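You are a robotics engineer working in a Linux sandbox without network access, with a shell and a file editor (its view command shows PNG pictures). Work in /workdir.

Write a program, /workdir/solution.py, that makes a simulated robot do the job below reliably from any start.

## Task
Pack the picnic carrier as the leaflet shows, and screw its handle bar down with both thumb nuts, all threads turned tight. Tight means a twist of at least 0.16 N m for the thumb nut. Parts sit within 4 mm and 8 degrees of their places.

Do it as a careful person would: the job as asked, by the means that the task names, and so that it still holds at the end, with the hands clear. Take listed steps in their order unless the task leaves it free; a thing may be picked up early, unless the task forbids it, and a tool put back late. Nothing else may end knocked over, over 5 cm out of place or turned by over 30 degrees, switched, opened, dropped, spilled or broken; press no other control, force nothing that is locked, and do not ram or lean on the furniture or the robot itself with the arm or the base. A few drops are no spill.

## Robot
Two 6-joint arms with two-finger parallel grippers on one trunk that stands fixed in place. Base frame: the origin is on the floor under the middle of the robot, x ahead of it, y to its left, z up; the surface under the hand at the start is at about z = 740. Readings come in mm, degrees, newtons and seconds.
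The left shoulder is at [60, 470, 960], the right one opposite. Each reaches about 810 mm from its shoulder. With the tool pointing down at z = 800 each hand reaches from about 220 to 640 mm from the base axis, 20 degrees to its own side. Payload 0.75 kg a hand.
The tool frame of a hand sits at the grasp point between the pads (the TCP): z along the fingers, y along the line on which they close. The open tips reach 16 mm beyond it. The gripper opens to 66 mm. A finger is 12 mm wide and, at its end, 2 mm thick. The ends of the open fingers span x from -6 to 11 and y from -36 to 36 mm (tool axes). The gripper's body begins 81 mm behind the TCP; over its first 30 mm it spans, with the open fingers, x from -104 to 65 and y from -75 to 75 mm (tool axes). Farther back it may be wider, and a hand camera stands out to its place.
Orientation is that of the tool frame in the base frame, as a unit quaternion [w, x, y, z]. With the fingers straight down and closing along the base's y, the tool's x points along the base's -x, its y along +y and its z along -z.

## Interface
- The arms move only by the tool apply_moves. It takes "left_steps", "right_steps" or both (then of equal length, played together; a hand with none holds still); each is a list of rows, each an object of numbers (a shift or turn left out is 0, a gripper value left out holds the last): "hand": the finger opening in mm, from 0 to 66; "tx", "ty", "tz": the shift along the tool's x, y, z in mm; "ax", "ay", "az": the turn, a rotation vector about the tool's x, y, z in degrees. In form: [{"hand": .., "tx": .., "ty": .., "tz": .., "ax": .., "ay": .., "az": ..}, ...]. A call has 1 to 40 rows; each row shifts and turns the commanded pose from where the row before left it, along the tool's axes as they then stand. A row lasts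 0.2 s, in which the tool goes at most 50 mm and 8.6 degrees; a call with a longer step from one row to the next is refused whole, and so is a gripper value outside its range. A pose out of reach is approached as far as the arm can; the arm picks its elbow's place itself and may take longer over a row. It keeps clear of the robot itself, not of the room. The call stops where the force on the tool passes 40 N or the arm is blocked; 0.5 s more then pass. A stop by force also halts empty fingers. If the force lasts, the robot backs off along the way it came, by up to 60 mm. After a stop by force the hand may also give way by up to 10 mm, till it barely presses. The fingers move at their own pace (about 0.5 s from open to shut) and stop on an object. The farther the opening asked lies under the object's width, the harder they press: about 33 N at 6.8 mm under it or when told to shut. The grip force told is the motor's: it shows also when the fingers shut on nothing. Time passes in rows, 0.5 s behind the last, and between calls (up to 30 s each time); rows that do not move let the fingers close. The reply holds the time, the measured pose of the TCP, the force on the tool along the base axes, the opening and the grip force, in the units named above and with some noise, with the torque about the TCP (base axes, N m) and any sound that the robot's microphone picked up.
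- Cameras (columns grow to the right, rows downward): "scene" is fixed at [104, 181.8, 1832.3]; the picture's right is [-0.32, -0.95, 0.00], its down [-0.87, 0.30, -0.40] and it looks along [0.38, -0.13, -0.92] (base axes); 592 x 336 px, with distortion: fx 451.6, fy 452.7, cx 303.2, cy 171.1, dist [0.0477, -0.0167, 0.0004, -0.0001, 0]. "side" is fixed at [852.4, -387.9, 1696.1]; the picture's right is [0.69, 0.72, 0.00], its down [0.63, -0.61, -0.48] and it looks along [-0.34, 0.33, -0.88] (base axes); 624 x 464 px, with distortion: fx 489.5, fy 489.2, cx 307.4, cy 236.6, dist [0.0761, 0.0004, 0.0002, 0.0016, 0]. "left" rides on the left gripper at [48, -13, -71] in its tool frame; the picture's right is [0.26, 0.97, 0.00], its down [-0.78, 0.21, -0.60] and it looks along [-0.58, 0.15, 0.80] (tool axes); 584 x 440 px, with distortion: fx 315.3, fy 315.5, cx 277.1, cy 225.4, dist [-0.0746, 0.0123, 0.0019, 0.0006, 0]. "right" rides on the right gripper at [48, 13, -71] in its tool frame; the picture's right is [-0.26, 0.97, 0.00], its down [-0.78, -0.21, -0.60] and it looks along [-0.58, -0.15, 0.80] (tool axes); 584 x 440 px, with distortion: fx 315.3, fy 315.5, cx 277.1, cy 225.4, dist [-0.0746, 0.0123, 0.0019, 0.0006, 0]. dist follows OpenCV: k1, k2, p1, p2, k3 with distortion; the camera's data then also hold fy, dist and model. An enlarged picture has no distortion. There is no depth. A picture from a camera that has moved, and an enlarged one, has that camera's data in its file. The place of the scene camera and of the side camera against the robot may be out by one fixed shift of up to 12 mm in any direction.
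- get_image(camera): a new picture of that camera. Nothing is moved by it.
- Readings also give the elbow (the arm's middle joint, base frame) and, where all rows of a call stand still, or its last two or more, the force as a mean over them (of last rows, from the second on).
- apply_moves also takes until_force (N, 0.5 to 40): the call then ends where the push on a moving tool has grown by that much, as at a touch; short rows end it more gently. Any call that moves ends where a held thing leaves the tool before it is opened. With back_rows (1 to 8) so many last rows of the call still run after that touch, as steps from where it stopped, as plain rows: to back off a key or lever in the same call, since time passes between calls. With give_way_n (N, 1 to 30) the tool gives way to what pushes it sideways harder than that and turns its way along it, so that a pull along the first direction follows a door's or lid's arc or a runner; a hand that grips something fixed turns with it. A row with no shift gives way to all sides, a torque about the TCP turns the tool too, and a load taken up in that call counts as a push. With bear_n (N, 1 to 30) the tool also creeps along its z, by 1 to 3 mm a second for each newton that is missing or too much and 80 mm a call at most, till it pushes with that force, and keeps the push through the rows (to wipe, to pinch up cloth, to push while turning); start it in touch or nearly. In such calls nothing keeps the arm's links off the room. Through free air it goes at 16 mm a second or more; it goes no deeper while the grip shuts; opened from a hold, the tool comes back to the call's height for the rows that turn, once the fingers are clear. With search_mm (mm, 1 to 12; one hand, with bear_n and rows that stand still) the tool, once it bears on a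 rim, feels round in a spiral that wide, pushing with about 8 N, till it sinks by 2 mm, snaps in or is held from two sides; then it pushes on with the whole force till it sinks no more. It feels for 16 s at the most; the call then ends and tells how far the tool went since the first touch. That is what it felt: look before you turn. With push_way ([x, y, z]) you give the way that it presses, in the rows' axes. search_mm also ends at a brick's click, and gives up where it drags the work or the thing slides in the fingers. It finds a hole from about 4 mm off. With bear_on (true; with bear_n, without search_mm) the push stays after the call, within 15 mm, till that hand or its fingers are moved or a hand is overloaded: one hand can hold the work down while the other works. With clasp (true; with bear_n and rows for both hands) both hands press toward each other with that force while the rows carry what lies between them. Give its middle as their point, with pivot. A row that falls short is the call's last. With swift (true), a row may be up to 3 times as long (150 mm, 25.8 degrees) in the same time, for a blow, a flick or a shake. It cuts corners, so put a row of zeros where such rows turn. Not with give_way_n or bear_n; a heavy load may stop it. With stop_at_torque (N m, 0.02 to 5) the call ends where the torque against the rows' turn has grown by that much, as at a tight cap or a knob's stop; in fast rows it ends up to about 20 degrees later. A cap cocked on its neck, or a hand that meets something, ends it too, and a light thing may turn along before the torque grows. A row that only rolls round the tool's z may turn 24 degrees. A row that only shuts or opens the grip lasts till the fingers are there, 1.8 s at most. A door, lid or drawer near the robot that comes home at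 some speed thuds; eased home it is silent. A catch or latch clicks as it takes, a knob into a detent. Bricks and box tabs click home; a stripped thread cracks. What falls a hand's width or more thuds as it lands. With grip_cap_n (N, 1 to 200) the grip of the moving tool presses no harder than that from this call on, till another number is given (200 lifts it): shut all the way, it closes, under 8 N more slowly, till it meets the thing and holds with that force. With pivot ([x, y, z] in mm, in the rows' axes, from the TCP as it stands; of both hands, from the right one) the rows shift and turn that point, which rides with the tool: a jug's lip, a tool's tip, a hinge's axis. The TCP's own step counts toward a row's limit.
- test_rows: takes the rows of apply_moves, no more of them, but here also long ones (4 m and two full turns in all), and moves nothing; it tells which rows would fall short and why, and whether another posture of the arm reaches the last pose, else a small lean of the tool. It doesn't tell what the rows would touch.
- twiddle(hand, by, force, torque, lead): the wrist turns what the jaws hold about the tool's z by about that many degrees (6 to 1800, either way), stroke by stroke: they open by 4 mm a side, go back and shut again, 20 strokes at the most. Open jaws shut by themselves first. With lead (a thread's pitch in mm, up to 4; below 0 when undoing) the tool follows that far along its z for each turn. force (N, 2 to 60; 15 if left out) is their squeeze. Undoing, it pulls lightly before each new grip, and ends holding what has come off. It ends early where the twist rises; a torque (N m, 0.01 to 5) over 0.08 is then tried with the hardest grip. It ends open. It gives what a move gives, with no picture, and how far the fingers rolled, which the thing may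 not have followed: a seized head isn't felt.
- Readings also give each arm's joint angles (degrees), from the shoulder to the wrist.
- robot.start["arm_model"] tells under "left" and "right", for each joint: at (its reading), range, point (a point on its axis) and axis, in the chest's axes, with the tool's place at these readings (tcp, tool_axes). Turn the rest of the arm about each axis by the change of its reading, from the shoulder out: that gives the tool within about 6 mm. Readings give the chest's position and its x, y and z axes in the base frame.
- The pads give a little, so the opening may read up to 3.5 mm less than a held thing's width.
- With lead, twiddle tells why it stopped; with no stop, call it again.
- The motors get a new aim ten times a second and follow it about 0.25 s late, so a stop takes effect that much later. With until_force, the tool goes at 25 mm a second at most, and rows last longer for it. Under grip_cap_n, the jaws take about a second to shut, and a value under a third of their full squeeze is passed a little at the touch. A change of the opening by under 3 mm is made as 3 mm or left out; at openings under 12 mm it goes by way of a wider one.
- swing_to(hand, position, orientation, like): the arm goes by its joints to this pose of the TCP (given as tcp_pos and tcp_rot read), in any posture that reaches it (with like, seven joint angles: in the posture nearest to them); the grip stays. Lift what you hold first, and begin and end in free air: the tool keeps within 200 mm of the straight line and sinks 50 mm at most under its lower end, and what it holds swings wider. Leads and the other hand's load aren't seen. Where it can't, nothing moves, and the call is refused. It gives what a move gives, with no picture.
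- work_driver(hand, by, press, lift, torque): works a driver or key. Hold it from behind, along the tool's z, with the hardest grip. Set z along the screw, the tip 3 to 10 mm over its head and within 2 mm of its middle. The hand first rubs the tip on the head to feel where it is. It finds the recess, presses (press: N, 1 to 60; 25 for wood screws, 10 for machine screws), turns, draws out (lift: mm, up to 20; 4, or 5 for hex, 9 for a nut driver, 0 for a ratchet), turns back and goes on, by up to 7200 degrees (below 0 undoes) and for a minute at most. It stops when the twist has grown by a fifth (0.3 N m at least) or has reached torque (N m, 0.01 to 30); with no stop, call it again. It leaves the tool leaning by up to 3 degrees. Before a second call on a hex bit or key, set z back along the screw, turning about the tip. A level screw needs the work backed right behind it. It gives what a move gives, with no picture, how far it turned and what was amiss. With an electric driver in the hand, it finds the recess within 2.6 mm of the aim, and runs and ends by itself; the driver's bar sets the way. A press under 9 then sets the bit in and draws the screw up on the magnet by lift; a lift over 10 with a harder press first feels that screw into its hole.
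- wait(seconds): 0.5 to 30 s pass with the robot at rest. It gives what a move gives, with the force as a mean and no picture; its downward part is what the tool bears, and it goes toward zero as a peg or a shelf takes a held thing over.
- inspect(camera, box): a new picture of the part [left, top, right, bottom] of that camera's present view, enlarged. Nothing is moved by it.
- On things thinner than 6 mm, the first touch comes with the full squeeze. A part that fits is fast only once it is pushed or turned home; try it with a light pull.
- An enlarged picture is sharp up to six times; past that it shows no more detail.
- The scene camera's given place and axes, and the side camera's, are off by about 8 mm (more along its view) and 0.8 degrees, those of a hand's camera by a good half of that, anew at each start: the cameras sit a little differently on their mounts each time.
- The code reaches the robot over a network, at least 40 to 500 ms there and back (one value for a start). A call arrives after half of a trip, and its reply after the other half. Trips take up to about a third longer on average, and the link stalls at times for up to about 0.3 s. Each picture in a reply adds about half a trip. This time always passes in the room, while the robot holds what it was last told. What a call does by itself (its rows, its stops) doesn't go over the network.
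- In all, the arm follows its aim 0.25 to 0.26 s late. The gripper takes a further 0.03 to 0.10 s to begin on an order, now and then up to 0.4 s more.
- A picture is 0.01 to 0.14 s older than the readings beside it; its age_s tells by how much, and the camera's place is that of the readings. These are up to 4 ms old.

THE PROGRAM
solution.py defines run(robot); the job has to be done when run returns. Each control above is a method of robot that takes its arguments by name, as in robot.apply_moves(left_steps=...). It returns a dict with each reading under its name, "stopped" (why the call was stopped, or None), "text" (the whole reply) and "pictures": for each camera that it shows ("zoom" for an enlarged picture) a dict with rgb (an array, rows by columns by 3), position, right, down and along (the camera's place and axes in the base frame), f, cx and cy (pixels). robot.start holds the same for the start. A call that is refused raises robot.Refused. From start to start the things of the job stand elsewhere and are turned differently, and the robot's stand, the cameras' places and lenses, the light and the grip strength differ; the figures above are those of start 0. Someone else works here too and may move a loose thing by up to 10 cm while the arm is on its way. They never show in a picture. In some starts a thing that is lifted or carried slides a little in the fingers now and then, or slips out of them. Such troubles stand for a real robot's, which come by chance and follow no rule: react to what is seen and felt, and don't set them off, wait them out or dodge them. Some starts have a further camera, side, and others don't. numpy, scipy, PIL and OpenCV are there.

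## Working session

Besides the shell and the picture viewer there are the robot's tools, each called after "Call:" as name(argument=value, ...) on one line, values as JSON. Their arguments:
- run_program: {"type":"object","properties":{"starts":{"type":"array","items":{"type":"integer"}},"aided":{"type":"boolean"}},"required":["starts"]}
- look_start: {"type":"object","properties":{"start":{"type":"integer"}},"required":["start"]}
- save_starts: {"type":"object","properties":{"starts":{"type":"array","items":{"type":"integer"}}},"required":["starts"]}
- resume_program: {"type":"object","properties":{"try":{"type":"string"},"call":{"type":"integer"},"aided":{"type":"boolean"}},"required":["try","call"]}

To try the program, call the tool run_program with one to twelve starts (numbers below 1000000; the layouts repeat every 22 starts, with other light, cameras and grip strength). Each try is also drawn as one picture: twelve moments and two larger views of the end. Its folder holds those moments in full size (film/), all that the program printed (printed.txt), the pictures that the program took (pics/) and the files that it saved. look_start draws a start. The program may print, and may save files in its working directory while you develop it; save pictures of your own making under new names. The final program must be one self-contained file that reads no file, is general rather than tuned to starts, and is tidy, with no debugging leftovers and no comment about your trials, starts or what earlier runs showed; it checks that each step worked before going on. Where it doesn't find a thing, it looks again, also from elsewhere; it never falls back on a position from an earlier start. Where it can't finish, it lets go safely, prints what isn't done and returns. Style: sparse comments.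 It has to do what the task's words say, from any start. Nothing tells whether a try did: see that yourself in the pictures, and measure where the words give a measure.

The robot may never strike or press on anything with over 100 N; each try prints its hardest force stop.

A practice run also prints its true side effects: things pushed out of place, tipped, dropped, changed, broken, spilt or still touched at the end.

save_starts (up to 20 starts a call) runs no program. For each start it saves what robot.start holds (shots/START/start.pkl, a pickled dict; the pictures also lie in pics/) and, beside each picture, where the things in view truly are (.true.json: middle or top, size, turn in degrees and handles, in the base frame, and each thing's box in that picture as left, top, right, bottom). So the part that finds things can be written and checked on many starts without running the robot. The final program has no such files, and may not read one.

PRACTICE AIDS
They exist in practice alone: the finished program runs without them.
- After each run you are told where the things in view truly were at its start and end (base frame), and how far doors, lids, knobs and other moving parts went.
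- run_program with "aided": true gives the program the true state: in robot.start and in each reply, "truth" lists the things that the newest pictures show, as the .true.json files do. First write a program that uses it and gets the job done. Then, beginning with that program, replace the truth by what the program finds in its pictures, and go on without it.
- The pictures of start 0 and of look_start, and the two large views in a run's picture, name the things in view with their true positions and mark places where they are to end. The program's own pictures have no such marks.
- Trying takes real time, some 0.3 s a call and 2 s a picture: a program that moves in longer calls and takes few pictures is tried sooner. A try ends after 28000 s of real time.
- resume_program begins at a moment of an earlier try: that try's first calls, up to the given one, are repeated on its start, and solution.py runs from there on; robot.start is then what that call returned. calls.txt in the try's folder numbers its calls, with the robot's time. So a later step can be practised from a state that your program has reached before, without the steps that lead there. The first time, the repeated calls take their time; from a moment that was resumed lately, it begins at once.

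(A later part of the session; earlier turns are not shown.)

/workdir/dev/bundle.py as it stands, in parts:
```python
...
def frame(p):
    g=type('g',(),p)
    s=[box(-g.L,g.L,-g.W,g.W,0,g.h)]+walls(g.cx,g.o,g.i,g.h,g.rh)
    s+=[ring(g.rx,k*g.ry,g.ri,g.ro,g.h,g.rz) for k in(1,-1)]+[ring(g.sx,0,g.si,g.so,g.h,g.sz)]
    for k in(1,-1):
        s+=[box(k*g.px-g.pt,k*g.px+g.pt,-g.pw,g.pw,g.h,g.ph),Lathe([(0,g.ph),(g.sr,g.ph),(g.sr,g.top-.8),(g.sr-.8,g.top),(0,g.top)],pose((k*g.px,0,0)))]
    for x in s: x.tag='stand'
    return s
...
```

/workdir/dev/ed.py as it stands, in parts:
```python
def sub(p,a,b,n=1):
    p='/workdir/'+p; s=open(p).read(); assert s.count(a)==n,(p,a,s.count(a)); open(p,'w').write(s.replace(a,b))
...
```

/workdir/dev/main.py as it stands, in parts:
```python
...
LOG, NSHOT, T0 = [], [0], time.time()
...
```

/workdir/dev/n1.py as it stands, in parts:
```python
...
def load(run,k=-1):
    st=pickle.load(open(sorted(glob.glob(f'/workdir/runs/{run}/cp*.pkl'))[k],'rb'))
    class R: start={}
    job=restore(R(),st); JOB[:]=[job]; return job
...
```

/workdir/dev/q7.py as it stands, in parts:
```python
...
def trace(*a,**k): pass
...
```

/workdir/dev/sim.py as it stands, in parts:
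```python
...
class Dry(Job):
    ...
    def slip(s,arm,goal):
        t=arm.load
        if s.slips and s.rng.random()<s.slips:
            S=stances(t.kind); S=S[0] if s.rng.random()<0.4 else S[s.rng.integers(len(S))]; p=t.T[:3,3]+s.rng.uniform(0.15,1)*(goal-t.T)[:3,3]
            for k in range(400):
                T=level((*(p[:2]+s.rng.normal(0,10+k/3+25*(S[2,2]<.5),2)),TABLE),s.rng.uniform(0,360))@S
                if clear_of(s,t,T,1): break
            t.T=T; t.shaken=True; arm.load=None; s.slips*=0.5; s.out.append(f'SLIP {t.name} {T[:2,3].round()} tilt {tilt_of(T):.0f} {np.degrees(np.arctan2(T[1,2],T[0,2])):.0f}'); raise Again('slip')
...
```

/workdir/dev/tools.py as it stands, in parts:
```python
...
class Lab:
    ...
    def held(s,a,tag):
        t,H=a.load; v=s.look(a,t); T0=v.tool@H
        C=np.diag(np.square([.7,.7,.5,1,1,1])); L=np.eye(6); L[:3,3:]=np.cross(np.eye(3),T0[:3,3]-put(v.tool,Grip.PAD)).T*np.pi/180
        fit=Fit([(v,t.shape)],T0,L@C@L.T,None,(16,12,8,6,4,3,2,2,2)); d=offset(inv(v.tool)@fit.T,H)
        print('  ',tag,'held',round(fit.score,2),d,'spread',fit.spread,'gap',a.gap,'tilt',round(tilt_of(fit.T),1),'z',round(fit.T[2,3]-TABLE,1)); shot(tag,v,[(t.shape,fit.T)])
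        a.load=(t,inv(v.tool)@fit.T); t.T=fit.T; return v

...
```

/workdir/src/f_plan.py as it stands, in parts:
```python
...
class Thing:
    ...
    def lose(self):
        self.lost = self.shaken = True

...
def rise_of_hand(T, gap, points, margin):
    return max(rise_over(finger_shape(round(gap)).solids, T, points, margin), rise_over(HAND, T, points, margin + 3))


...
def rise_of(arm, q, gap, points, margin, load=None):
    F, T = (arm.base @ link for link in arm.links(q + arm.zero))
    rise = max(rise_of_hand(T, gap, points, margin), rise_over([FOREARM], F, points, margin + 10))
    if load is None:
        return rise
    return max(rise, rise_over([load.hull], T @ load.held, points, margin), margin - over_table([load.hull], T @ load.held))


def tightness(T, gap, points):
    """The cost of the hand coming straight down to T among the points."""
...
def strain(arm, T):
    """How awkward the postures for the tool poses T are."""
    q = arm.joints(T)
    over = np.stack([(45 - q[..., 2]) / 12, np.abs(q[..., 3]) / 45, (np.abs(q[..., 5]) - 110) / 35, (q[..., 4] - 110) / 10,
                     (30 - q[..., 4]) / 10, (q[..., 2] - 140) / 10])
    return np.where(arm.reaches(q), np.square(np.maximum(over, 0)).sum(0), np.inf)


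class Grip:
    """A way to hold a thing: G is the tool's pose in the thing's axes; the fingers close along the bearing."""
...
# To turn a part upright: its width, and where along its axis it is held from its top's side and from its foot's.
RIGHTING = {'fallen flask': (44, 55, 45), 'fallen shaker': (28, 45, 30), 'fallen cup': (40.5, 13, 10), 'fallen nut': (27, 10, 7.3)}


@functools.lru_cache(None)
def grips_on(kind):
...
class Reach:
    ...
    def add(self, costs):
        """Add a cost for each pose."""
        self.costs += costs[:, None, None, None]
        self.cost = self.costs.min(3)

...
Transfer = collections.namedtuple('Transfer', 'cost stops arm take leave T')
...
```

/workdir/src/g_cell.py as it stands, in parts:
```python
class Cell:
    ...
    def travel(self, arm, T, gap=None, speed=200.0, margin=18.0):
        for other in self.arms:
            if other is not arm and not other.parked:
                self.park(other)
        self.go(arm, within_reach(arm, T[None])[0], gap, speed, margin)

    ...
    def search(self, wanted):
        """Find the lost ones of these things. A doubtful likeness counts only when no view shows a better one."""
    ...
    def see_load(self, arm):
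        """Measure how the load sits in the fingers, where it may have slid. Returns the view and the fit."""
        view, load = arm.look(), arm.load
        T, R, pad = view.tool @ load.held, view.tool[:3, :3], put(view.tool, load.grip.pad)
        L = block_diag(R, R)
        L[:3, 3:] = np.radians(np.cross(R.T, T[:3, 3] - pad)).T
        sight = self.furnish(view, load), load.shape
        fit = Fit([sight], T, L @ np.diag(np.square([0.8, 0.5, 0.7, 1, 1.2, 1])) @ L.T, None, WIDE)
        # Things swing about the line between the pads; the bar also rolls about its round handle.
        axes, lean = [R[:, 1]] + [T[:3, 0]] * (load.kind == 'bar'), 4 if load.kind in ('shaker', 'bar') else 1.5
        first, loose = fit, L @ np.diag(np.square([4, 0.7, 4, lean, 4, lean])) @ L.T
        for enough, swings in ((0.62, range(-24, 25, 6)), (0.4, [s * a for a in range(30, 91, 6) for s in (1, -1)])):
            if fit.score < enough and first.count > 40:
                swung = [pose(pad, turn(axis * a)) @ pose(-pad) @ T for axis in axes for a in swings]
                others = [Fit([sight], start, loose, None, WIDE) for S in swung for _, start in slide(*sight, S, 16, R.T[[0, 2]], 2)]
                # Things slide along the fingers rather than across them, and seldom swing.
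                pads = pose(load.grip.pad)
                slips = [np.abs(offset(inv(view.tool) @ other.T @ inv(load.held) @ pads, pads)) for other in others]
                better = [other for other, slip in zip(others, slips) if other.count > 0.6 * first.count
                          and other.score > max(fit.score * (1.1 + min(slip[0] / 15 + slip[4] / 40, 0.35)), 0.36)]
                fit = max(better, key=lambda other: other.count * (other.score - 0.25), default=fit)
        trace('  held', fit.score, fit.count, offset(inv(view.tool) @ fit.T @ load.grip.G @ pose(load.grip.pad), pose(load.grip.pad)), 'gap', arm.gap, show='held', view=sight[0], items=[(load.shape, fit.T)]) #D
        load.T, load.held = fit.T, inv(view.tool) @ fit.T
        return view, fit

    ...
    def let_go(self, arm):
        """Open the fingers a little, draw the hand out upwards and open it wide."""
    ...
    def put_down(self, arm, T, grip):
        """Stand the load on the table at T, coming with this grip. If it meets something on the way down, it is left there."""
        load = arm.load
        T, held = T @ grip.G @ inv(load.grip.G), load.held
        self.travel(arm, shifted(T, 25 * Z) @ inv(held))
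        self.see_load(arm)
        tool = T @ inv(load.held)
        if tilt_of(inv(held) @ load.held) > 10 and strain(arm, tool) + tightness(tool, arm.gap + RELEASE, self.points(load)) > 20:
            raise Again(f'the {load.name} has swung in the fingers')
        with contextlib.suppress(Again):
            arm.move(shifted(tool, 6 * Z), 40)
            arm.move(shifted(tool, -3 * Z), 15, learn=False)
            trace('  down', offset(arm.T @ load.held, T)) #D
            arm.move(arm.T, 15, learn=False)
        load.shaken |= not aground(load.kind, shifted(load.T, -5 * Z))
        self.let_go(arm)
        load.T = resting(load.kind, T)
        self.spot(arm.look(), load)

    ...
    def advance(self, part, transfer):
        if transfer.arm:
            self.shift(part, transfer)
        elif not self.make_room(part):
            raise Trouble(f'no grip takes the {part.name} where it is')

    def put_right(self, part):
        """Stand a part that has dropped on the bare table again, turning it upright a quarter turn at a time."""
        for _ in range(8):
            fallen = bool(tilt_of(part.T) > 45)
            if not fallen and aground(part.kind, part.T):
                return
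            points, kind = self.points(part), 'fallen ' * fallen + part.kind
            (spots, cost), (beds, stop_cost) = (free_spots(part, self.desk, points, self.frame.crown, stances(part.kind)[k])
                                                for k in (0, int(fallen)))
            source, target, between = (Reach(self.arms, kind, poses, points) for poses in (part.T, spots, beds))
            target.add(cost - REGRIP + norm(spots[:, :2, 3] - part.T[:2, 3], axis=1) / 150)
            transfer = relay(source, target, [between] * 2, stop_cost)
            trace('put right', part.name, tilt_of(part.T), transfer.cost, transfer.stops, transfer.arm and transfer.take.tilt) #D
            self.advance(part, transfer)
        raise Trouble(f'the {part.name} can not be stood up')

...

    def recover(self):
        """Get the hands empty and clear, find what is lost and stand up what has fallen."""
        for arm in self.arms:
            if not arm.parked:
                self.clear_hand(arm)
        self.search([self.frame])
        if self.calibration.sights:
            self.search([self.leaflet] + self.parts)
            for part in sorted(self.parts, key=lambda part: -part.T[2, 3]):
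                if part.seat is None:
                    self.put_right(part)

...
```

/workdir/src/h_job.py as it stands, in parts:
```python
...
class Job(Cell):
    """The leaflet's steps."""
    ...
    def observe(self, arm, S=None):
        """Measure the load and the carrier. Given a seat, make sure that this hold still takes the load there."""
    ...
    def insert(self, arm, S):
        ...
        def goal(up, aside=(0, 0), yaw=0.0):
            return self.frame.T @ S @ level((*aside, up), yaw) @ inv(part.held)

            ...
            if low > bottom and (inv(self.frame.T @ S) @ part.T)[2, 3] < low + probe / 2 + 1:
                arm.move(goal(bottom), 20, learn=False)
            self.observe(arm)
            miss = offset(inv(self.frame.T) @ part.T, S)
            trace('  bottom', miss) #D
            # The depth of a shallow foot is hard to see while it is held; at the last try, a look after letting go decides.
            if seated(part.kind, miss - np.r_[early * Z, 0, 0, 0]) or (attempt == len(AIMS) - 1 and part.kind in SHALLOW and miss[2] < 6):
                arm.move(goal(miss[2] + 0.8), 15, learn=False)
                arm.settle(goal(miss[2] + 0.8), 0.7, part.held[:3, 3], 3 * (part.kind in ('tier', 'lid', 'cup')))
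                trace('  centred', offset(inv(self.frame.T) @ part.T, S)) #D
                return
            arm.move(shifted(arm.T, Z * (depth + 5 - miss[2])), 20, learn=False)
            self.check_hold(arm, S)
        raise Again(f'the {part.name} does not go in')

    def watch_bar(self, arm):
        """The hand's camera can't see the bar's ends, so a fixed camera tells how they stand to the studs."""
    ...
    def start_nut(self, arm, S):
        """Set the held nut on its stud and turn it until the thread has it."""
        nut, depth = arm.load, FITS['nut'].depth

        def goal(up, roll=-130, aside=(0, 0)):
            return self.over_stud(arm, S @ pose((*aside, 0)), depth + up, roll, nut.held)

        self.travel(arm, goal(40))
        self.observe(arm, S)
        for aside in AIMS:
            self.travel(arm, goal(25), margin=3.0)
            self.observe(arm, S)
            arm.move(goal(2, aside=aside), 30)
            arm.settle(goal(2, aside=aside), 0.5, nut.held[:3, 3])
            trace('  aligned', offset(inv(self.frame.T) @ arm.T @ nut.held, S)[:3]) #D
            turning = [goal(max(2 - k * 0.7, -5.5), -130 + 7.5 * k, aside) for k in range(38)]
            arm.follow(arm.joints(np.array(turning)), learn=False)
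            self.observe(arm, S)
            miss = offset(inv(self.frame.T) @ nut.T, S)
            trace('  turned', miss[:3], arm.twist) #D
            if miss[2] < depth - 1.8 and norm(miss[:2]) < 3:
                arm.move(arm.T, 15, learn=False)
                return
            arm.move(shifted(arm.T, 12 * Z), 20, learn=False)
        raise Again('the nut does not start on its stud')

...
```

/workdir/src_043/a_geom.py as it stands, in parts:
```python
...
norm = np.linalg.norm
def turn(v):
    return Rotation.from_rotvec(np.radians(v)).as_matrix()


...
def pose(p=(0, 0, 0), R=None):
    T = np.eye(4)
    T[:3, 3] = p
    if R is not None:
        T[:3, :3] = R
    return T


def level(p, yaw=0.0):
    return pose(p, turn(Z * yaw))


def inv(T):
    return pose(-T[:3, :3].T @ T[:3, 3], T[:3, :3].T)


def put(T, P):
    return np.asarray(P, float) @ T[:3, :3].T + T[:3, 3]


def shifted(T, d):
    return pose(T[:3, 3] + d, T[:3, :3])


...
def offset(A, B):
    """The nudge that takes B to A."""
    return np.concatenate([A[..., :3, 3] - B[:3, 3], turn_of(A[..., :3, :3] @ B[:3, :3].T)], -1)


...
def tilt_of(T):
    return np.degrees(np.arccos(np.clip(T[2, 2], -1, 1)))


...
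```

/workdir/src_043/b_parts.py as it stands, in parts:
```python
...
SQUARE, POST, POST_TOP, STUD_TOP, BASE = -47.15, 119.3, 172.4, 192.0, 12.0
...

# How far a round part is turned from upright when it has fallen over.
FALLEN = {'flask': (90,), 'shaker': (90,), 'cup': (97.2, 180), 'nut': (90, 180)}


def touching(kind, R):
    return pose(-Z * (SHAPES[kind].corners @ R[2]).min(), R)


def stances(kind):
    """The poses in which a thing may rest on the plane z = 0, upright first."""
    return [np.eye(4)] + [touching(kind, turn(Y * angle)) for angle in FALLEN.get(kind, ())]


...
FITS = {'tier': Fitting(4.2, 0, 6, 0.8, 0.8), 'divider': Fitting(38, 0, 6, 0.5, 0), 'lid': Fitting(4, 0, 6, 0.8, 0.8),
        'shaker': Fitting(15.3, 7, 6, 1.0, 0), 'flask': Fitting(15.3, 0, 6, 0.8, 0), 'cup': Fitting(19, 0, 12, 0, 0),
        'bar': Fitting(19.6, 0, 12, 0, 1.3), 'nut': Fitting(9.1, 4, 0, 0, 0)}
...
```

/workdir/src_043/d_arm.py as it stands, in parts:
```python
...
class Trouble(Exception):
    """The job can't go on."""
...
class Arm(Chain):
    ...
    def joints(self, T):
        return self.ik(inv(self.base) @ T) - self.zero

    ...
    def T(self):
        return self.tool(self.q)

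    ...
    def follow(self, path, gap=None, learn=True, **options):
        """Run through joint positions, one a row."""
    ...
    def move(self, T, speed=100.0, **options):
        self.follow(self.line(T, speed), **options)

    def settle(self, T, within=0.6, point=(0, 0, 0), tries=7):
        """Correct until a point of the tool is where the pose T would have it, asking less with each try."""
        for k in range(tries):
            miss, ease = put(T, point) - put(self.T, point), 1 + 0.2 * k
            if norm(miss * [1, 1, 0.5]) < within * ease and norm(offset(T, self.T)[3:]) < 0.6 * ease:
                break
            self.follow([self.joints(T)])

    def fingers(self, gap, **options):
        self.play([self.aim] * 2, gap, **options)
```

```bash
cd /workdir && cat src/c_wfinder.py
```

```text
def mosaic(wide, views):
    """Enlarged parts of a wide view as one view, exposed alike."""
    whole, f = copy.copy(views[0]), views[0].f[0]
    whole.middle = np.max([view.middle * f / view.f for view in views], 0)
    whole.size = (whole.middle + np.max([(view.size - view.middle) * f / view.f for view in views], 0)).astype(int) - 1
    whole.rgb = np.zeros((*whole.size[::-1], 3), np.float32)
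    for view in views:
        k, uv = f / view.f[0], np.mgrid[0.1:0.9:20j, 0.1:0.9:20j].T * view.size
        rays = put(wide.T, 1e3 * np.dstack([(uv - view.middle) / view.f, np.ones((20, 20))]))
        gain = np.float32(np.median((wide.colours(wide.pixels(rays)) + 1) / (view.colours(uv) + 1), (0, 1)))
        cv2.warpAffine(view.rgb * gain, np.c_[k * np.eye(2), whole.middle - k * view.middle], tuple(whole.size), whole.rgb,
                       borderMode=cv2.BORDER_TRANSPARENT)
    return whole


def grid(low, high, step):
    """Points on the table."""
    return np.mgrid[low[0]:high[0]:step, low[1]:high[1]:step, TABLE:TABLE + 1].reshape(3, -1).T


def tones(rgb):
    L = np.log(rgb + 8)
    return np.stack([L.mean(-1), L[..., 0] - L[..., 1], L[..., 2] - L[..., 1]], -1)


def sample(image, uv, outside):
    u, v = np.moveaxis(np.round(uv).astype(int), -1, 0)
    inside = (u >= 0) & (u < image.shape[1]) & (v >= 0) & (v < image.shape[0])
    return np.where(inside, image[v * inside, u * inside] / 255, outside)


class Finder:
    """Looks for things in a view by their colours and edges."""

    def __init__(self, view):
        self.view, self.maps = view, {}
        P = grid(*DESK, 10)
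        P = P[view.inside(view.pixels(P))]
        u, v = view.pixels(P[view.unhidden(P, view.bodies)]).astype(int).T
        seen = tones(view.rgb[v, u])
        self.wood = np.median(np.vstack([WOOD] * 5 + [seen[(np.abs(seen - WOOD) < [0.7, 0.15, 0.2]).all(1)]]), 0)

    def likeness(self, colour, rgb):
        seen = tones(rgb) - np.float32(self.wood)
        return np.max([weight * np.exp(-0.25 * (((seen - middle) / spread) ** 2).sum(-1))
                       for weight, (middle, spread) in zip((1, 0.7, 0.7), np.float32(COLOURS[colour]))], 0)

    def paint(self, thing, T):
        """How well the colours agree with the thing standing at T."""
        agree = []
        for colour, P in thing.marks.items():
            P = put(T, P)
            P = P[self.view.inside(self.view.pixels(P))]
            P = P[self.view.unhidden(P, self.view.bodies)]
            if len(P):
                agree.append(self.likeness(colour, self.view.colours(self.view.pixels(P)[None])[0]).mean())
        return np.mean(agree) if agree else 0.0

    def map(self, key, slack):
        """Where a colour, or an edge across one of six directions, shows within slack pixels."""
        if (key, slack) not in self.maps:
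            rgb = cv2.GaussianBlur(self.view.rgb, None, 0.9)
            if key in COLOURS:
                merit = np.vstack([self.likeness(key, strip) for strip in np.array_split(rgb, 16)])
            else:
                c, s = np.cos(key * np.pi / 6), np.sin(key * np.pi / 6)
                across, along = (norm(cv2.filter2D(rgb, -1, np.array([[0, -y, 0], [-x, 0, x], [0, y, 0]]) / 2), axis=2)
                                 for x, y in ((c, s), (-s, c)))
                merit = np.maximum(across - along, 0)
                merit /= merit + 6
            merit = cv2.GaussianBlur(cv2.dilate(merit, np.ones((2 * slack + 1,) * 2)), None, 0.3 + slack / 2)
            self.maps[key, slack] = np.uint8(merit * 255 + 0.5)
        return self.maps[key, slack]

    def candidates(self, thing, stance, low, high, yaws=None, ground=None):
        """Rough poses in this stance, each with its likeness, on the table or at the heights that ground tells."""
        if yaws is None and abs(stance[2, 2]) > 0.5:
            yaws = np.arange(0, thing.shape.period or 1, 6 if thing.shape.period == 90 else 4)
        view, radius = self.view, max(thing.radius, stance[0, 2] * thing.height / 2)
        step = np.clip(radius / 12, 2.5, 9)
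        spots = grid(low, high, step)
        if ground:
            spots[:, 2] = ground(spots)
        spots = spots[view.inside(view.pixels(spots), -0.1 * view.size[0])]
        if not len(spots):
            return []
        slack = int(round(0.6 * step * view.f[0] / np.median(norm(spots - view.T[:3, 3], axis=1))))
        found = []
        for yaw in range(0, 360, 10) if yaws is None else yaws:
            T = level((0, 0, 0), yaw) @ stance
            paint = np.mean([sample(self.map(colour, slack), view.pixels(spots[:, None] + put(T, P)), 0.4).mean(1)
                             for colour, P in thing.marks.items()], 0)
            found.append(np.c_[spots, np.full(len(spots), yaw), paint][paint > 0.45])
        found = np.vstack(found)
        found = found[found[:, 4] > 0.7 * found[:, 4].max(initial=0)]
        cells = np.unique(np.c_[found[:, :2] // 90, found[:, 3]], axis=0, return_inverse=True)[1].ravel()
        for cell in range(cells.max(initial=-1) + 1):
            rows = found[cells == cell]
            middle = rows[:, :3].mean(0)
            T = level(middle, rows[0, 3]) @ stance
            P, D, _ = thing.shape.edges(put(inv(T), view.T[:3, 3]), max(radius / 8, 4))
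            keep = view.unhidden(put(T, P), [(thing.shape, T, -0.15)])
            n = view.across(T, P[keep], D[keep])[1]
            ways = np.round(np.arctan2(n[:, 1], n[:, 0]) * 6 / np.pi).astype(int) % 6
            uv = view.pixels(rows[:, None, :3] + put(T, P[keep]) - middle)
            found[cells == cell, 4] *= sum(sample(self.map(k, slack), uv[:, ways == k], 0.3).sum(1) for k in range(6)) / max(len(n), 1)
        best = []
        while len(found) and len(best) < 6:
            row = found[found[:, 4].argmax()]
            best.append((row[4], level(row[:3], row[3]) @ stance))
            found = found[(norm(found[:, :2] - row[:2], axis=1) > radius / 2) | (np.abs(wrap(found[:, 3] - row[3])) > 30)]
        return best

    def rate(self, thing, fit, expected=False):
        """Give the fit its merit. Where the thing is expected, its edges count even in poor light."""
        bare = copy.copy(self.view)
        bare.bodies, bare.size = [], bare.size * 10
        fit.shown = fit.count / max(len(bare.outline(thing.shape, fit.T)[0]), 1)
        fit.merit = fit.score * max(self.paint(thing, fit.T), 0.5 * expected) * min(fit.shown / 0.6, 1)
        return fit

    def fits(self, thing, starts, doubt):
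        fits = [self.rate(thing, Fit([(self.view, thing.shape)], T, doubt, None, WIDE)) for _, T in starts]
        return sorted(fits, key=lambda fit: -fit.merit)

    def find(self, thing, low, high, doubt, yaws=None, allowed=lambda T: True):
        """The best fit of the thing resting on the table, or None."""
        starts = [start for S in stances(thing.kind)[:3 if thing.shaken else 1] for start in self.candidates(thing, S, low, high, yaws)]
        return next((fit for fit in self.fits(thing, starts, doubt) if fit.merit > 0.2 and allowed(fit.T)), None)

    def adrift(self, thing, low, high, ground):
        """Fits of the thing lying anyhow, on others or leaning on them, the best first."""
        starts = []
        for S in stances(thing.kind):
            ways = range(0, 360, 60) if abs(S[2, 2]) > 0.5 else (90, 270)
            middle = pose(Z * thing.height / 2)
            S = shifted(S, -put(S, middle[:3, 3]) * [1, 1, 0])
            leans = [S] + [S @ middle @ pose(R=turn(22 * spin(2, float(way)) @ X)) @ inv(middle) for way in ways]
            starts += sorted((start for lean in leans for start in self.candidates(thing, lean, low, high, None, ground)),
                             key=lambda start: -start[0])[:16]
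        return self.fits(thing, starts, ADRIFT)


def consensus(finders, thing, start):
    """The merit and the pose of a fit in several views at once. Each view is allowed its own small error."""
    T = Fit([(finder.view, thing.shape) for finder in finders], start, ADRIFT, None, WIDE).T
    fits = [finder.rate(thing, Fit([(finder.view, thing.shape)], T, np.full(6, 0.5), None, WIDE[4:])) for finder in finders]
    consensus.fits = fits #D
    return sum(fit.merit for fit in fits) / max(sum(min(fit.shown / 0.6, 1) for fit in fits), 2), T
```

```bash
cd /workdir && cat > /tmp/e2.py <<'EOF'
exec(open('/workdir/dev/ed.py').read())
sub('src/b_parts.py',"""# How far a round part is turned from upright when it has fallen over.
FALLEN = {'flask': (90,), 'shaker': (90,), 'cup': (97.2, 180), 'nut': (90, 180)}
""","""# How a part may lie when it has fallen over: its turn from upright, and its turn about its own axis.
FALLEN = {'flask': [(90, 0)], 'shaker': [(90, 0)], 'cup': [(97.2, 0), (180, 0)], 'nut': [(90, 0), (180, 0)],
          'bar': [(111, 90)], 'tier': [(90, 0)], 'divider': [(90, 45)]}
""")
sub('src/b_parts.py',"[touching(kind, turn(Y * angle)) for angle in FALLEN.get(kind, ())]","[touching(kind, turn(Y * tilt) @ turn(Z * spun)) for tilt, spun in FALLEN.get(kind, ())]")
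sub('src/f_plan.py',"""'fallen nut': (27, 10, 7.3)}
""","""'fallen nut': (27, 10, 7.3)}
# To push a flat part over from its side: where the fingertips start, before its foot, aside and above the table.
PUSHES = {'bar': (42, 80, 20), 'tier': (70, 0, 92), 'divider': (55, 0, 25)}
""")
sub('src/g_cell.py',"""    def put_right(self, part):
""","""    def topple(self, part):
        \"\"\"Push a flat part that stands on its side over onto its foot.\"\"\"
        (ahead, aside, up), axis = PUSHES[part.kind], part.T[:3, 2]
        ground = level(part.T[:3, 3] - stances(part.kind)[1][:3, 3], np.degrees(np.arctan2(axis[1], axis[0])))
        pushes = []
        for arm, y, bearing, tilt in itertools.product(self.arms, {aside, -aside}, range(0, 360, 45), (0, 20, -20, 35, -35)):
            grips = [Grip((x, y, up), bearing, tilt, 0, pad=(3, 0, 16)) for x in (ahead, ahead - 65)]
            start, end = (ground @ grip.G for grip in grips)
            cost = grips[0].cost + strain(arm, np.array([start, end])).max()
            if cost < 15:
                cost += tightness(start, 0, self.points()) + tightness(end, 0, self.points(part))
                pushes.append((cost, arm, start, end))
        cost, arm, start, end = min(pushes, key=lambda push: push[0], default=(np.inf, None, None, None))
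        trace('topple', part.name, cost, part.T[:3, 3], tilt_of(part.T)) #D
        if cost == np.inf:
            return self.advance(part, Transfer(cost, *[None] * 5))
        self.travel(arm, shifted(start, Z * rise_of_hand(start, 66, self.points(), 10)), 0)
        arm.move(start, 40)
        arm.settle(start, 2.0, tries=3)
        arm.move(end, 25, learn=False)
        self.let_go(arm)
        part.lose()
        self.search([part])

    def put_right(self, part):
""")
sub('src/g_cell.py',"""                return
            points, kind = self.points(part), 'fallen ' * fallen + part.kind
""","""                return
            if fallen and part.kind in PUSHES:
                self.topple(part)
                continue
            points, kind = self.points(part), part.state
""")
sub('src/g_cell.py',"""        load = arm.load
        points, turns = self.points(load), np.array(""","""        load = arm.load
        load.shaken = True
        points, turns = self.points(load), np.array(""")
sub('src/g_cell.py',"if fit.score < enough and first.count > 40:","if first.score < enough and first.count > 40:")
sub('src/g_cell.py',"min(slip[0] / 15 + slip[4] / 40, 0.35)","min(slip[0] / 15 + slip[3] / 100 + slip[4] / 40, 0.35)")
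# nuts
sub('src/h_job.py',"""            if miss[2] < depth - 1.8 and norm(miss[:2]) < 3:
                arm.move(arm.T, 15, learn=False)
                return
            arm.move(shifted(arm.T, 12 * Z), 20, learn=False)
""","""            low = arm.T
            if miss[2] > depth - 1.8 or norm(miss[:2]) > 3:
                # A light pull tells for sure whether the thread has it.
                arm.move(shifted(low, 10 * Z), 20, learn=False)
                trace('  pulled', offset(arm.T, low)[:3]) #D
            if arm.T[2, 3] < low[2, 3] + 4:
                return arm.move(low, 15, learn=False)
""")
sub('src/h_job.py',"""    def recover(self):
        super().recover()
""","""    def put_right(self, part):
        \"\"\"A nut that is found on a stud stays there.\"\"\"
        x, y, z = put(inv(self.frame.T), part.T[:3, 3])
        if part.kind == 'nut' and np.hypot(abs(x) - POST, y) < 10 and z > POST_TOP and tilt_of(part.T) < 10:
            part.seat = pose((np.sign(x) * POST, 0, POST_TOP + 16.5))
        else:
            super().put_right(part)

    def recover(self):
        super().recover()
""")
sub('src/h_job.py',"""part.held[:3, 3], 3 * (part.kind in ('tier', 'lid', 'cup')))
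""","""part.held[:3, 3], 2 * (part.kind in ('tier', 'lid', 'cup')))
                if (inv(self.frame.T @ S) @ part.T)[2, 3] > miss[2] + 2.5:
                    arm.move(goal(miss[2] - 0.5), 15, learn=False)
""")
EOF
python3 /tmp/e2.py && ./build.sh dev && grep -h -A4 'turned' runs/043_start73/trace.txt | grep -v 'carrier\|held' | cut -c1-100 | head -30; grep '=====' runs/043_start57/trace.txt | grep bar; grep '=====' runs/043_start72/trace.txt | grep bar | head -2;  grep '=====' runs/041_start47/trace.txt | grep bar; cat build.sh
```

```text
625   turned [-0.01  2.29  9.29] 0.17
637   aligned [ 1.21  0.88 13.09]
--
639   turned [2.54 2.43 9.26] 0.11
647   aligned [-0.42  1.41 10.04]
--
649   turned [-1.36  0.93  5.18] 0.17
654 RESULT nut 0.39 0.41 [ -0.84   1.31   7.17  -0.07  -0.3  -46.69]
===== 654 tighten real 946
--
791   turned [-2.21  3.82 10.3 ] 0.14
802   aligned [-0.65 -0.35 11.26]
--
804   turned [-1.25  4.85  9.9 ] 0.11
815   aligned [-1.96  0.28  9.96]
--
817   turned [-2.2   3.24  9.66] 0.11
822   aligned [ 1.28 -0.16 11.44]
--
824   turned [-0.27 -0.59  5.55] 0.12
829 RESULT nut 0.37 0.51 [ -0.08   0.82   6.15   0.21   0.18 161.15]
===== 829 tighten real 1152
===== 503 bar real 688
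===== 644 bar real 846
===== 682 bar real 1010
===== 797 bar real 1143
===== 513 bar real 769
#!/bin/sh
# usage: build.sh dev [checkpoint.pkl] [extra.py] | build.sh
cd /workdir
if [ -n "$1" ]; then
  cat src/[a-y]_*.py dev/main.py $3 > solution.py
  [ -n "$2" ] && [ "$2" != - ] && python3 -c "import sys,zlib,base64;print('STATE=%r'%base64.b64encode(zlib.compress(open('$2','rb').read())))" >> solution.py
else cat src/[a-z]_*.py | grep -v '#D$' > solution.py; fi
python3 -c "import ast;ast.parse(open('solution.py').read())"
```

```bash
cd /workdir && cat > dev/xbar.py <<'EOF'

def pat0(depth):
    s = np.linspace(0, 1, 25); k = np.minimum(1, 6 * np.minimum(s, 1 - s))
    return np.c_[depth + 2 - 14 * s, 0 * s, 0 * s, k * 1.3 * np.sin(5 * np.pi * s)]
def pat1(depth):
    s = np.linspace(0, 1, 80); r = 3.5 * np.interp(s, [0, .08, .7, 1], [0, 0, 1, 0])
    return np.c_[depth + np.interp(s, [0, .08, .7, 1], [2, -3, -4, -10]), r * np.cos(10 * np.pi * s), r * np.sin(10 * np.pi * s), np.minimum(1, 10 * np.minimum(s, 1 - s)) * 1.0 * np.sin(24 * np.pi * s)]
def pat2(depth):
    s = np.linspace(0, 1, 40); k = np.minimum(1, 6 * np.minimum(s, 1 - s))
    return np.c_[depth + 1 - 10 * s, 2 * k * np.cos(8 * np.pi * s), 2 * k * np.sin(8 * np.pi * s), k * 1.3 * np.sin(13 * np.pi * s)]
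PATS = [pat0, pat1, pat2]
def truth_of(name):
    for _, _, r in LOG[::-1]:
        for t in r.get('truth') or []:
            if t['name'] == name: return t
def insert(self, arm, S):
    part, (depth, early, probe, sway, twist) = arm.load, FITS[arm.load.kind]
    def goal(up, aside=(0, 0), yaw=0.0): return self.frame.T @ S @ level((*aside, up), yaw) @ inv(part.held)
    above = goal(depth + 15)
    self.travel(arm, shifted(above, Z * rise_of(arm, arm.joints(above), arm.gap, self.points(part), 18, part)))
    self.observe(arm, S)
    for aside in [(0, 0), (2.2, 0), (0, 2.2), (-2.2, 0), (0, -2.2), (0, 0), (1.6, 1.6), (-1.6, 1.6), (-1.6, -1.6), (1.6, -1.6)]:
        for n, pat in enumerate(PATS):
            arm.move(goal(depth + 5), 40); self.observe(arm); self.watch_bar(arm)
            arm.move(goal(depth + 2.5, aside), 20); arm.settle(goal(depth + 2.5, aside), 0.6, part.held[:3, 3], 5)
            al, f0, h0 = offset(inv(self.frame.T) @ part.T, S), truth_of('carrier frame'), part.held
            arm.follow(arm.joints(np.array([goal(u, np.add(aside, (x, y)), w) for u, x, y, w in pat(depth)])), learn=False)
            self.see_load(arm)
            b, f = truth_of('handle bar'), truth_of('carrier frame')
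            trace('XBAR', n, aside, al[:2].round(1), 'z', b['centre'][2] - 938, 'tilt', b['tilt'], 'est', round(offset(inv(self.frame.T) @ part.T, S)[2], 1), 'frame', round(norm(np.subtract(f['centre'], f0['centre'])), 1), 'slid', round(tilt_of(inv(h0) @ part.held), 1))
            arm.move(shifted(arm.T, Z * (depth + 6 - offset(inv(self.frame.T) @ part.T, S)[2])), 20, learn=False)
            if tilt_of(inv(part.grip.G @ part.held)) > 15: raise Trouble('askew')
    raise Trouble('done')
Job.insert = insert
EOF
./build.sh dev runs/043_start57/cp0503.pkl dev/xbar.py && ls runs | tail -3
```

```text
043_start73
043_start76
043_start81
```

Call:
resume_program(try="043_start57", call=503, aided=true)

```text
start 57: the program ran to its end; ended at 1116 s after 142 calls; force stops 0; side effects: none; picture: runs/044_start57/film.png
truly, at the start (base frame, mm): carrier frame middle [424.0, 6.0, 836.0], turned 175.0 degrees; green tier middle [629.0, 323.0, 763.0], turned 20.0 degrees; white tier middle [368.0, 376.0, 763.0], turned -53.0 degrees; pink tier middle [586.0, 170.0, 763.0], turned -90.0 degrees; cross divider middle [513.0, -167.0, 755.0], turned 57.0 degrees; tier lid middle [363.0, 205.0, 754.0], turned -126.0 degrees; sake flask middle [638.0, -140.0, 798.0], turned 40.0 degrees; sake cup middle [379.0, -167.0, 754.0], turned 140.0 degrees; sake flask middle [288.0, -214.0, 798.0], turned -35.0 degrees; sake cup middle [669.0, -364.0, 754.0], turned 41.0 degrees; spice shaker middle [349.0, -356.0, 780.0], turned -8.0 degrees; handle bar middle [481.0, -440.0, 765.0], turned 52.0 degrees; thumb nut middle [293.0, -108.0, 748.0], turned -50.0 degrees; thumb nut middle [395.0, -286.0, 748.0], turned -146.0 degrees
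truly, at the end (base frame, mm): carrier frame middle [397.0, 24.0, 836.0], turned -134.0 degrees; green tier middle [429.0, 57.0, 778.0], turned 46.0 degrees; white tier middle [430.0, 57.0, 820.0], turned -135.0 degrees; pink tier middle [431.0, 58.0, 862.0], turned -134.0 degrees; cross divider middle [430.0, 57.0, 778.0], turned 45.0 degrees; tier lid middle [432.0, 58.0, 895.0], turned 46.0 degrees; sake flask middle [340.0, 13.0, 812.0], turned -64.0 degrees; sake cup middle [389.0, -32.0, 864.0], turned -145.0 degrees; sake flask middle [389.0, -32.0, 812.0], turned 56.0 degrees; sake cup middle [340.0, 14.0, 864.0], turned 57.0 degrees; spice shaker middle [333.0, -41.0, 794.0], turned 150.0 degrees; handle bar middle [549.0, -61.0, 765.0], turned 60.0 degrees; thumb nut middle [489.0, 300.0, 748.0], turned -93.0 degrees; thumb nut middle [395.0, -286.0, 748.0], turned -146.0 degrees
Trouble('askew')
RSS 143 calls 143 time 1115.4
END ['bar', 'nut', 'nut']
```

```bash
cd /workdir && grep 'XBAR\|Error' runs/044_start57/trace.txt | cut -c1-140; grep 'held' runs/044_start57/trace.txt | tail -4
```

```text
538 XBAR 0 (0, 0) [0.5 0.3] z 19.00 tilt 1 est 18.70 frame 0.00 slid 1.20
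552 XBAR 1 (0, 0) [-0.8  0.6] z 11.00 tilt 3 est 11.70 frame 0.00 slid 2.70
565 XBAR 2 (0, 0) [-4.2  0.1] z 12.00 tilt 2 est 12.30 frame 0.00 slid 0.80
575 XBAR 0 (2.2, 0) [-2.5  0.1] z 19.00 tilt 2 est 17.40 frame 0.00 slid 2.70
586 XBAR 1 (2.2, 0) [-3.   0.1] z 19.00 tilt 1 est 17.60 frame 0.00 slid 0.20
595 XBAR 2 (2.2, 0) [-2.3 -0.4] z 19.00 tilt 0 est 18.30 frame 0.00 slid 0.50
607 XBAR 0 (0, 2.2) [ 0.4 -1.4] z 19.00 tilt 2 est 17.50 frame 0.00 slid 3.50
621 XBAR 1 (0, 2.2) [ 0.8 -4.2] z 10.00 tilt 2 est 10.50 frame 0.00 slid 2.00
632 XBAR 2 (0, 2.2) [ 0.4 -2.3] z 10.00 tilt 1 est 11.10 frame 0.00 slid 0.80
624   held 0.55 172 [ 0.89 -0.14 -2.06 10.36 10.87 -4.52] gap 10.10
632   held 0.55 174 [-0.2  -0.21 -1.43 11.99 11.12 -5.64] gap 10.10
    if tilt_of(inv(part.grip.G @ part.held)) > 15: raise Trouble('askew')
637   held 0.59 171 [-0.15 -0.3  -1.41 12.38 11.53 -5.72] gap 10.10
```

```bash
cd /workdir && python3 - <<'EOF'
s=open('dev/xbar.py').read()
s=s.replace("PATS = [pat0, pat1, pat2]","""def gen(sway, probe, twist):
    def pat(depth):
        turns = (probe + 2) / 2.7; s = np.linspace(0, 1, int(8 * turns) + 1); k = np.minimum(1, 6 * np.minimum(s, 1 - s)); a = 2 * np.pi * turns * s
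        return np.c_[depth + 2 - (probe + 2) * s, sway * k * np.cos(a), sway * k * np.sin(a), k * twist * np.sin(1.6 * a)]
    return pat
PATS = [pat0, gen(1.5, 10, 1.3), gen(2.5, 10, 1.3), gen(2.5, 10, 0.6)]""")
s=s.replace("[(0, 0), (2.2, 0), (0, 2.2), (-2.2, 0), (0, -2.2), (0, 0), (1.6, 1.6), (-1.6, 1.6), (-1.6, -1.6), (1.6, -1.6)]","[(0, 0), (1.7, 0), (0, 1.7), (-1.7, 0), (0, -1.7), (0, 0), (1.3, 1.3), (-1.3, 1.3), (-1.3, -1.3), (1.3, -1.3)]")
s=s.replace("""            arm.move(shifted(arm.T, Z * (depth + 6""","""            if b['centre'][2] - 938 < 14 and b['tilt'] < 4 and tilt_of(inv(part.grip.G @ part.held)) > 4:
                arm.move(goal(0), 20, learn=False); arm.load = None; arm.fingers(30); part.held = inv(part.grip.G); arm.move(goal(0), 20); arm.settle(goal(0), 1.0, part.grip.pad); arm.fingers(0, grip_cap_n=6); arm.fingers(0, grip_cap_n=200); arm.load = part; self.see_load(arm); trace('XREGRIP')
            arm.move(shifted(arm.T, Z * (depth + 6""").replace("> 15: raise","> 25: raise")
open('dev/xbar.py','w').write(s)
EOF
./build.sh dev runs/043_start57/cp0503.pkl dev/xbar.py
```

```text
(no output)
```

Call:
resume_program(try="043_start57", call=503, aided=true)

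```text
start 57: the program ran to its end; ended at 1774 s after 607 calls; force stops 0; side effects: none; picture: runs/045_start57/film.png
truly, at the start (base frame, mm): carrier frame middle [424.0, 6.0, 836.0], turned 175.0 degrees; green tier middle [629.0, 323.0, 763.0], turned 20.0 degrees; white tier middle [368.0, 376.0, 763.0], turned -53.0 degrees; pink tier middle [586.0, 170.0, 763.0], turned -90.0 degrees; cross divider middle [513.0, -167.0, 755.0], turned 57.0 degrees; tier lid middle [363.0, 205.0, 754.0], turned -126.0 degrees; sake flask middle [638.0, -140.0, 798.0], turned 40.0 degrees; sake cup middle [379.0, -167.0, 754.0], turned 140.0 degrees; sake flask middle [288.0, -214.0, 798.0], turned -35.0 degrees; sake cup middle [669.0, -364.0, 754.0], turned 41.0 degrees; spice shaker middle [349.0, -356.0, 780.0], turned -8.0 degrees; handle bar middle [481.0, -440.0, 765.0], turned 52.0 degrees; thumb nut middle [293.0, -108.0, 748.0], turned -50.0 degrees; thumb nut middle [395.0, -286.0, 748.0], turned -146.0 degrees
truly, at the end (base frame, mm): carrier frame middle [397.0, 24.0, 836.0], turned -134.0 degrees; green tier middle [430.0, 58.0, 778.0], turned 46.0 degrees; white tier middle [430.0, 58.0, 820.0], turned -135.0 degrees; pink tier middle [431.0, 58.0, 862.0], turned -134.0 degrees; tier lid middle [432.0, 58.0, 895.0], turned 46.0 degrees; sake flask middle [340.0, 13.0, 812.0], turned -64.0 degrees; sake cup middle [389.0, -32.0, 864.0], turned -145.0 degrees; sake flask middle [389.0, -32.0, 812.0], turned 56.0 degrees; sake cup middle [340.0, 14.0, 864.0], turned 57.0 degrees; spice shaker middle [333.0, -41.0, 794.0], turned 150.0 degrees; handle bar middle [552.0, -57.0, 765.0], turned 61.0 degrees; thumb nut middle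 [489.0, 300.0, 748.0], turned -93.0 degrees; thumb nut middle [395.0, -286.0, 748.0], turned -146.0 degrees
Trouble('done')
RSS 166 calls 608 time 1773.9
END ['bar', 'nut', 'nut']
```

```bash
cd /workdir && cat > dev/xb.py <<'EOF'
import sys,re,collections
for run in sys.argv[1:]:
    d=collections.defaultdict(list)
    for l in open(f'/workdir/runs/{run}/trace.txt'):
        m=re.search(r'XBAR (\d) (\(.*?\)) (\[.*?\]) z (\S+) tilt (\d+) est (\S+) frame (\S+) slid (\S+)',l)
        if m: d[m[1]].append((float(m[4]),int(m[5]),float(m[6]),float(m[7]),float(m[8])))
    for k,v in d.items(): print(run,k,' '.join(f'{z:2.0f}/{t}' for z,t,*_ in v),'| ok',sum(z<14 and t<4 for z,t,*_ in v),'frame',max(x[3] for x in v),'slid',round(sum(x[4] for x in v)/len(v),1), 'esterr',round(max(abs(x[0]-x[2]) for x in v),1))
EOF
python3 dev/xb.py 045_start57; ./build.sh dev runs/043_start72/cp0682.pkl dev/xbar.py
```

```text
045_start57 0  8/1 19/0 19/1  5/2 19/0 19/0 19/1  8/2  7/1 19/0 | ok 4 frame 0.0 slid 0.9 esterr 1.5
045_start57 1 19/0 19/0 19/1  9/1 12/0 19/1 19/1 11/1 19/1 19/0 | ok 3 frame 0.0 slid 0.8 esterr 1.1
045_start57 2 19/0 19/1 10/3 10/1 11/1 11/1 19/1 12/1 12/2 19/0 | ok 6 frame 0.0 slid 1.1 esterr 6.6
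045_start57 3 11/1 19/1 19/0 12/1 10/2 10/1 19/0 12/3 19/0 19/0 | ok 5 frame 0.0 slid 1.2 esterr 1.6
```

Call:
resume_program(try="043_start72", call=682, aided=true)

```text
start 72: the program ran to its end; ended at 1509 s after 180 calls; force stops 0; side effects: none; picture: runs/046_start72/film.png
truly, at the start (base frame, mm): carrier frame middle [478.0, 117.0, 836.0], turned -5.0 degrees; green tier middle [528.0, 480.0, 763.0], turned -43.0 degrees; white tier middle [354.0, 501.0, 763.0], turned 160.0 degrees; pink tier middle [518.0, 304.0, 763.0], turned 172.0 degrees; cross divider middle [321.0, -155.0, 755.0], turned 12.0 degrees; tier lid middle [325.0, 284.0, 754.0], turned -178.0 degrees; sake flask middle [323.0, -273.0, 798.0], turned 48.0 degrees; sake cup middle [419.0, -13.0, 754.0], turned -155.0 degrees; sake flask middle [554.0, -142.0, 798.0], turned 115.0 degrees; sake cup middle [674.0, -248.0, 754.0], turned 140.0 degrees; spice shaker middle [429.0, -129.0, 780.0], turned -116.0 degrees; handle bar middle [413.0, -363.0, 765.0], turned 178.0 degrees; thumb nut middle [500.0, -14.0, 748.0], turned 145.0 degrees; thumb nut middle [603.0, -51.0, 748.0], turned 161.0 degrees
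truly, at the end (base frame, mm): carrier frame middle [361.0, 0.0, 836.0], turned -75.0 degrees; green tier middle [350.0, 45.0, 778.0], turned 15.0 degrees; white tier middle [350.0, 46.0, 820.0], turned 105.0 degrees; pink tier middle [349.0, 46.0, 862.0], turned 15.0 degrees; cross divider middle [350.0, 46.0, 778.0], turned 105.0 degrees; tier lid middle [349.0, 46.0, 895.0], turned -165.0 degrees; sake flask middle [341.0, -53.0, 812.0], turned 11.0 degrees; sake cup middle [341.0, -54.0, 864.0], turned 158.0 degrees; sake flask middle [404.0, -38.0, 812.0], turned -65.0 degrees; sake cup middle [405.0, -37.0, 864.0], turned -114.0 degrees; spice shaker middle [384.0, -89.0, 794.0], turned 133.0 degrees; handle bar middle [548.0, -73.0, 765.0], turned -89.0 degrees; thumb nut middle [577.0, -280.0, 748.0], turned 115.0 degrees; thumb nut middle [519.0, 167.0, 748.0], turned -169.0 degrees
Trouble('askew')
RSS 149 calls 181 time 1508.8
END ['bar', 'nut', 'nut']
```

```bash
cd /workdir && python3 dev/xb.py 046_start72; grep 'XBAR\|XREG\|AGAIN' runs/046_start72/trace.txt | cut -c1-110;  grep 'XBAR' runs/045_start57/trace.txt | awk '{print $3,$4,$5,$6,$7,$8,$9,$10}' | sort -s -k1,1 | awk '$1==2||$1==3' | tr '\n' '|'
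```

```text
046_start72 0  3/4 14/2 10/5 18/9 | ok 0 frame 0.0 slid 4.8 esterr 4.5
046_start72 1 14/3  7/2  9/7 | ok 1 frame 0.0 slid 2.6 esterr 4.6
046_start72 2 14/3  9/3  9/4 | ok 1 frame 0.0 slid 2.9 esterr 6.3
046_start72 3 16/3  3/2  9/6 | ok 1 frame 0.0 slid 2.1 esterr 6.4
713 XBAR 0 (0, 0) [0.5 0.2] z 3.00 tilt 4 est -1.50 frame 0.00 slid 0.60
726 XBAR 1 (0, 0) [-0.6  0.3] z 14.00 tilt 3 est 9.40 frame 0.00 slid 0.50
738 XBAR 2 (0, 0) [ 0.1 -0.6] z 14.00 tilt 3 est 7.70 frame 0.00 slid 1.20
750 XBAR 3 (0, 0) [-0.1 -0.9] z 16.00 tilt 3 est 9.60 frame 0.00 slid 0.70
761 XBAR 0 (1.7, 0) [1.6 0.4] z 14.00 tilt 2 est 17.10 frame 0.00 slid 2.70
770 XBAR 1 (1.7, 0) [ 1.7 -0.2] z 7.00 tilt 2 est 10.20 frame 0.00 slid 0.80
777 XREGRIP
787 XBAR 2 (1.7, 0) [ 1.8 -0.6] z 9.00 tilt 3 est 11.20 frame 0.00 slid 3.10
797 XBAR 3 (1.7, 0) [ 1.4 -0. ] z 3.00 tilt 2 est 6.10 frame 0.00 slid 0.70
810 XBAR 0 (0, 1.7) [0.  3.3] z 10.00 tilt 5 est 13.00 frame 0.00 slid 1.90
820 XBAR 1 (0, 1.7) [0.2 1.7] z 9.00 tilt 7 est 11.50 frame 0.00 slid 6.50
829 XBAR 2 (0, 1.7) [0.3 1.1] z 9.00 tilt 4 est 10.20 frame 0.00 slid 4.30
839 XBAR 3 (0, 1.7) [0.5 1.4] z 9.00 tilt 6 est 11.90 frame 0.00 slid 4.90
849 XBAR 0 (-1.7, 0) [-1.8 -0.5] z 18.00 tilt 9 est 14.90 frame 0.00 slid 14.10
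2 (0, 0) [-0.4 0.5] z 19.00 tilt|2 (1.7, 0) [-4.5 -0.2] z 19.00 tilt|2 (0, 1.7) [ 0.3 -1.9] z 10.00|2 (-1.7, 0) [2.2 0. ] z 10.00|2 (0, -1.7) [-1.5 1.5] z 11.00 tilt|2 (0, 0) [-0.2 -0.6] z 11.00 tilt|2 (1.3, 1.3) [-1.1 -1.6] z 19.00 tilt|2 (-1.3, 1.3) [ 1.2 -0.4] z 12.00|2 (-1.3, -1.3) [-1.3 1.1] z 12.00 tilt|2 (1.3, -1.3) [-2.2 2.2] z 19.00 tilt|3 (0, 0) [-0.9 -0.4] z 11.00 tilt|3 (1.7, 0) [-2.3 -0.1] z 19.00 tilt|3 (0, 1.7) [-1.5 -2.4] z 19.00 tilt|3 (-1.7, 0) [1.5 0.4] z 12.00 tilt|3 (0, -1.7) [-1.8 1.2] z 10.00 tilt|3 (0, 0) [-0.4 -0. ] z 10.00|3 (1.3, 1.3) [-3.2 -1.3] z 19.00 tilt|3 (-1.3, 1.3) [-1.8 -1.8] z 12.00 tilt|3 (-1.3, -1.3) [-0.5 1. ] z 19.00|3 (1.3, -1.3) [-3.2 0.7] z 19.00 tilt|
```

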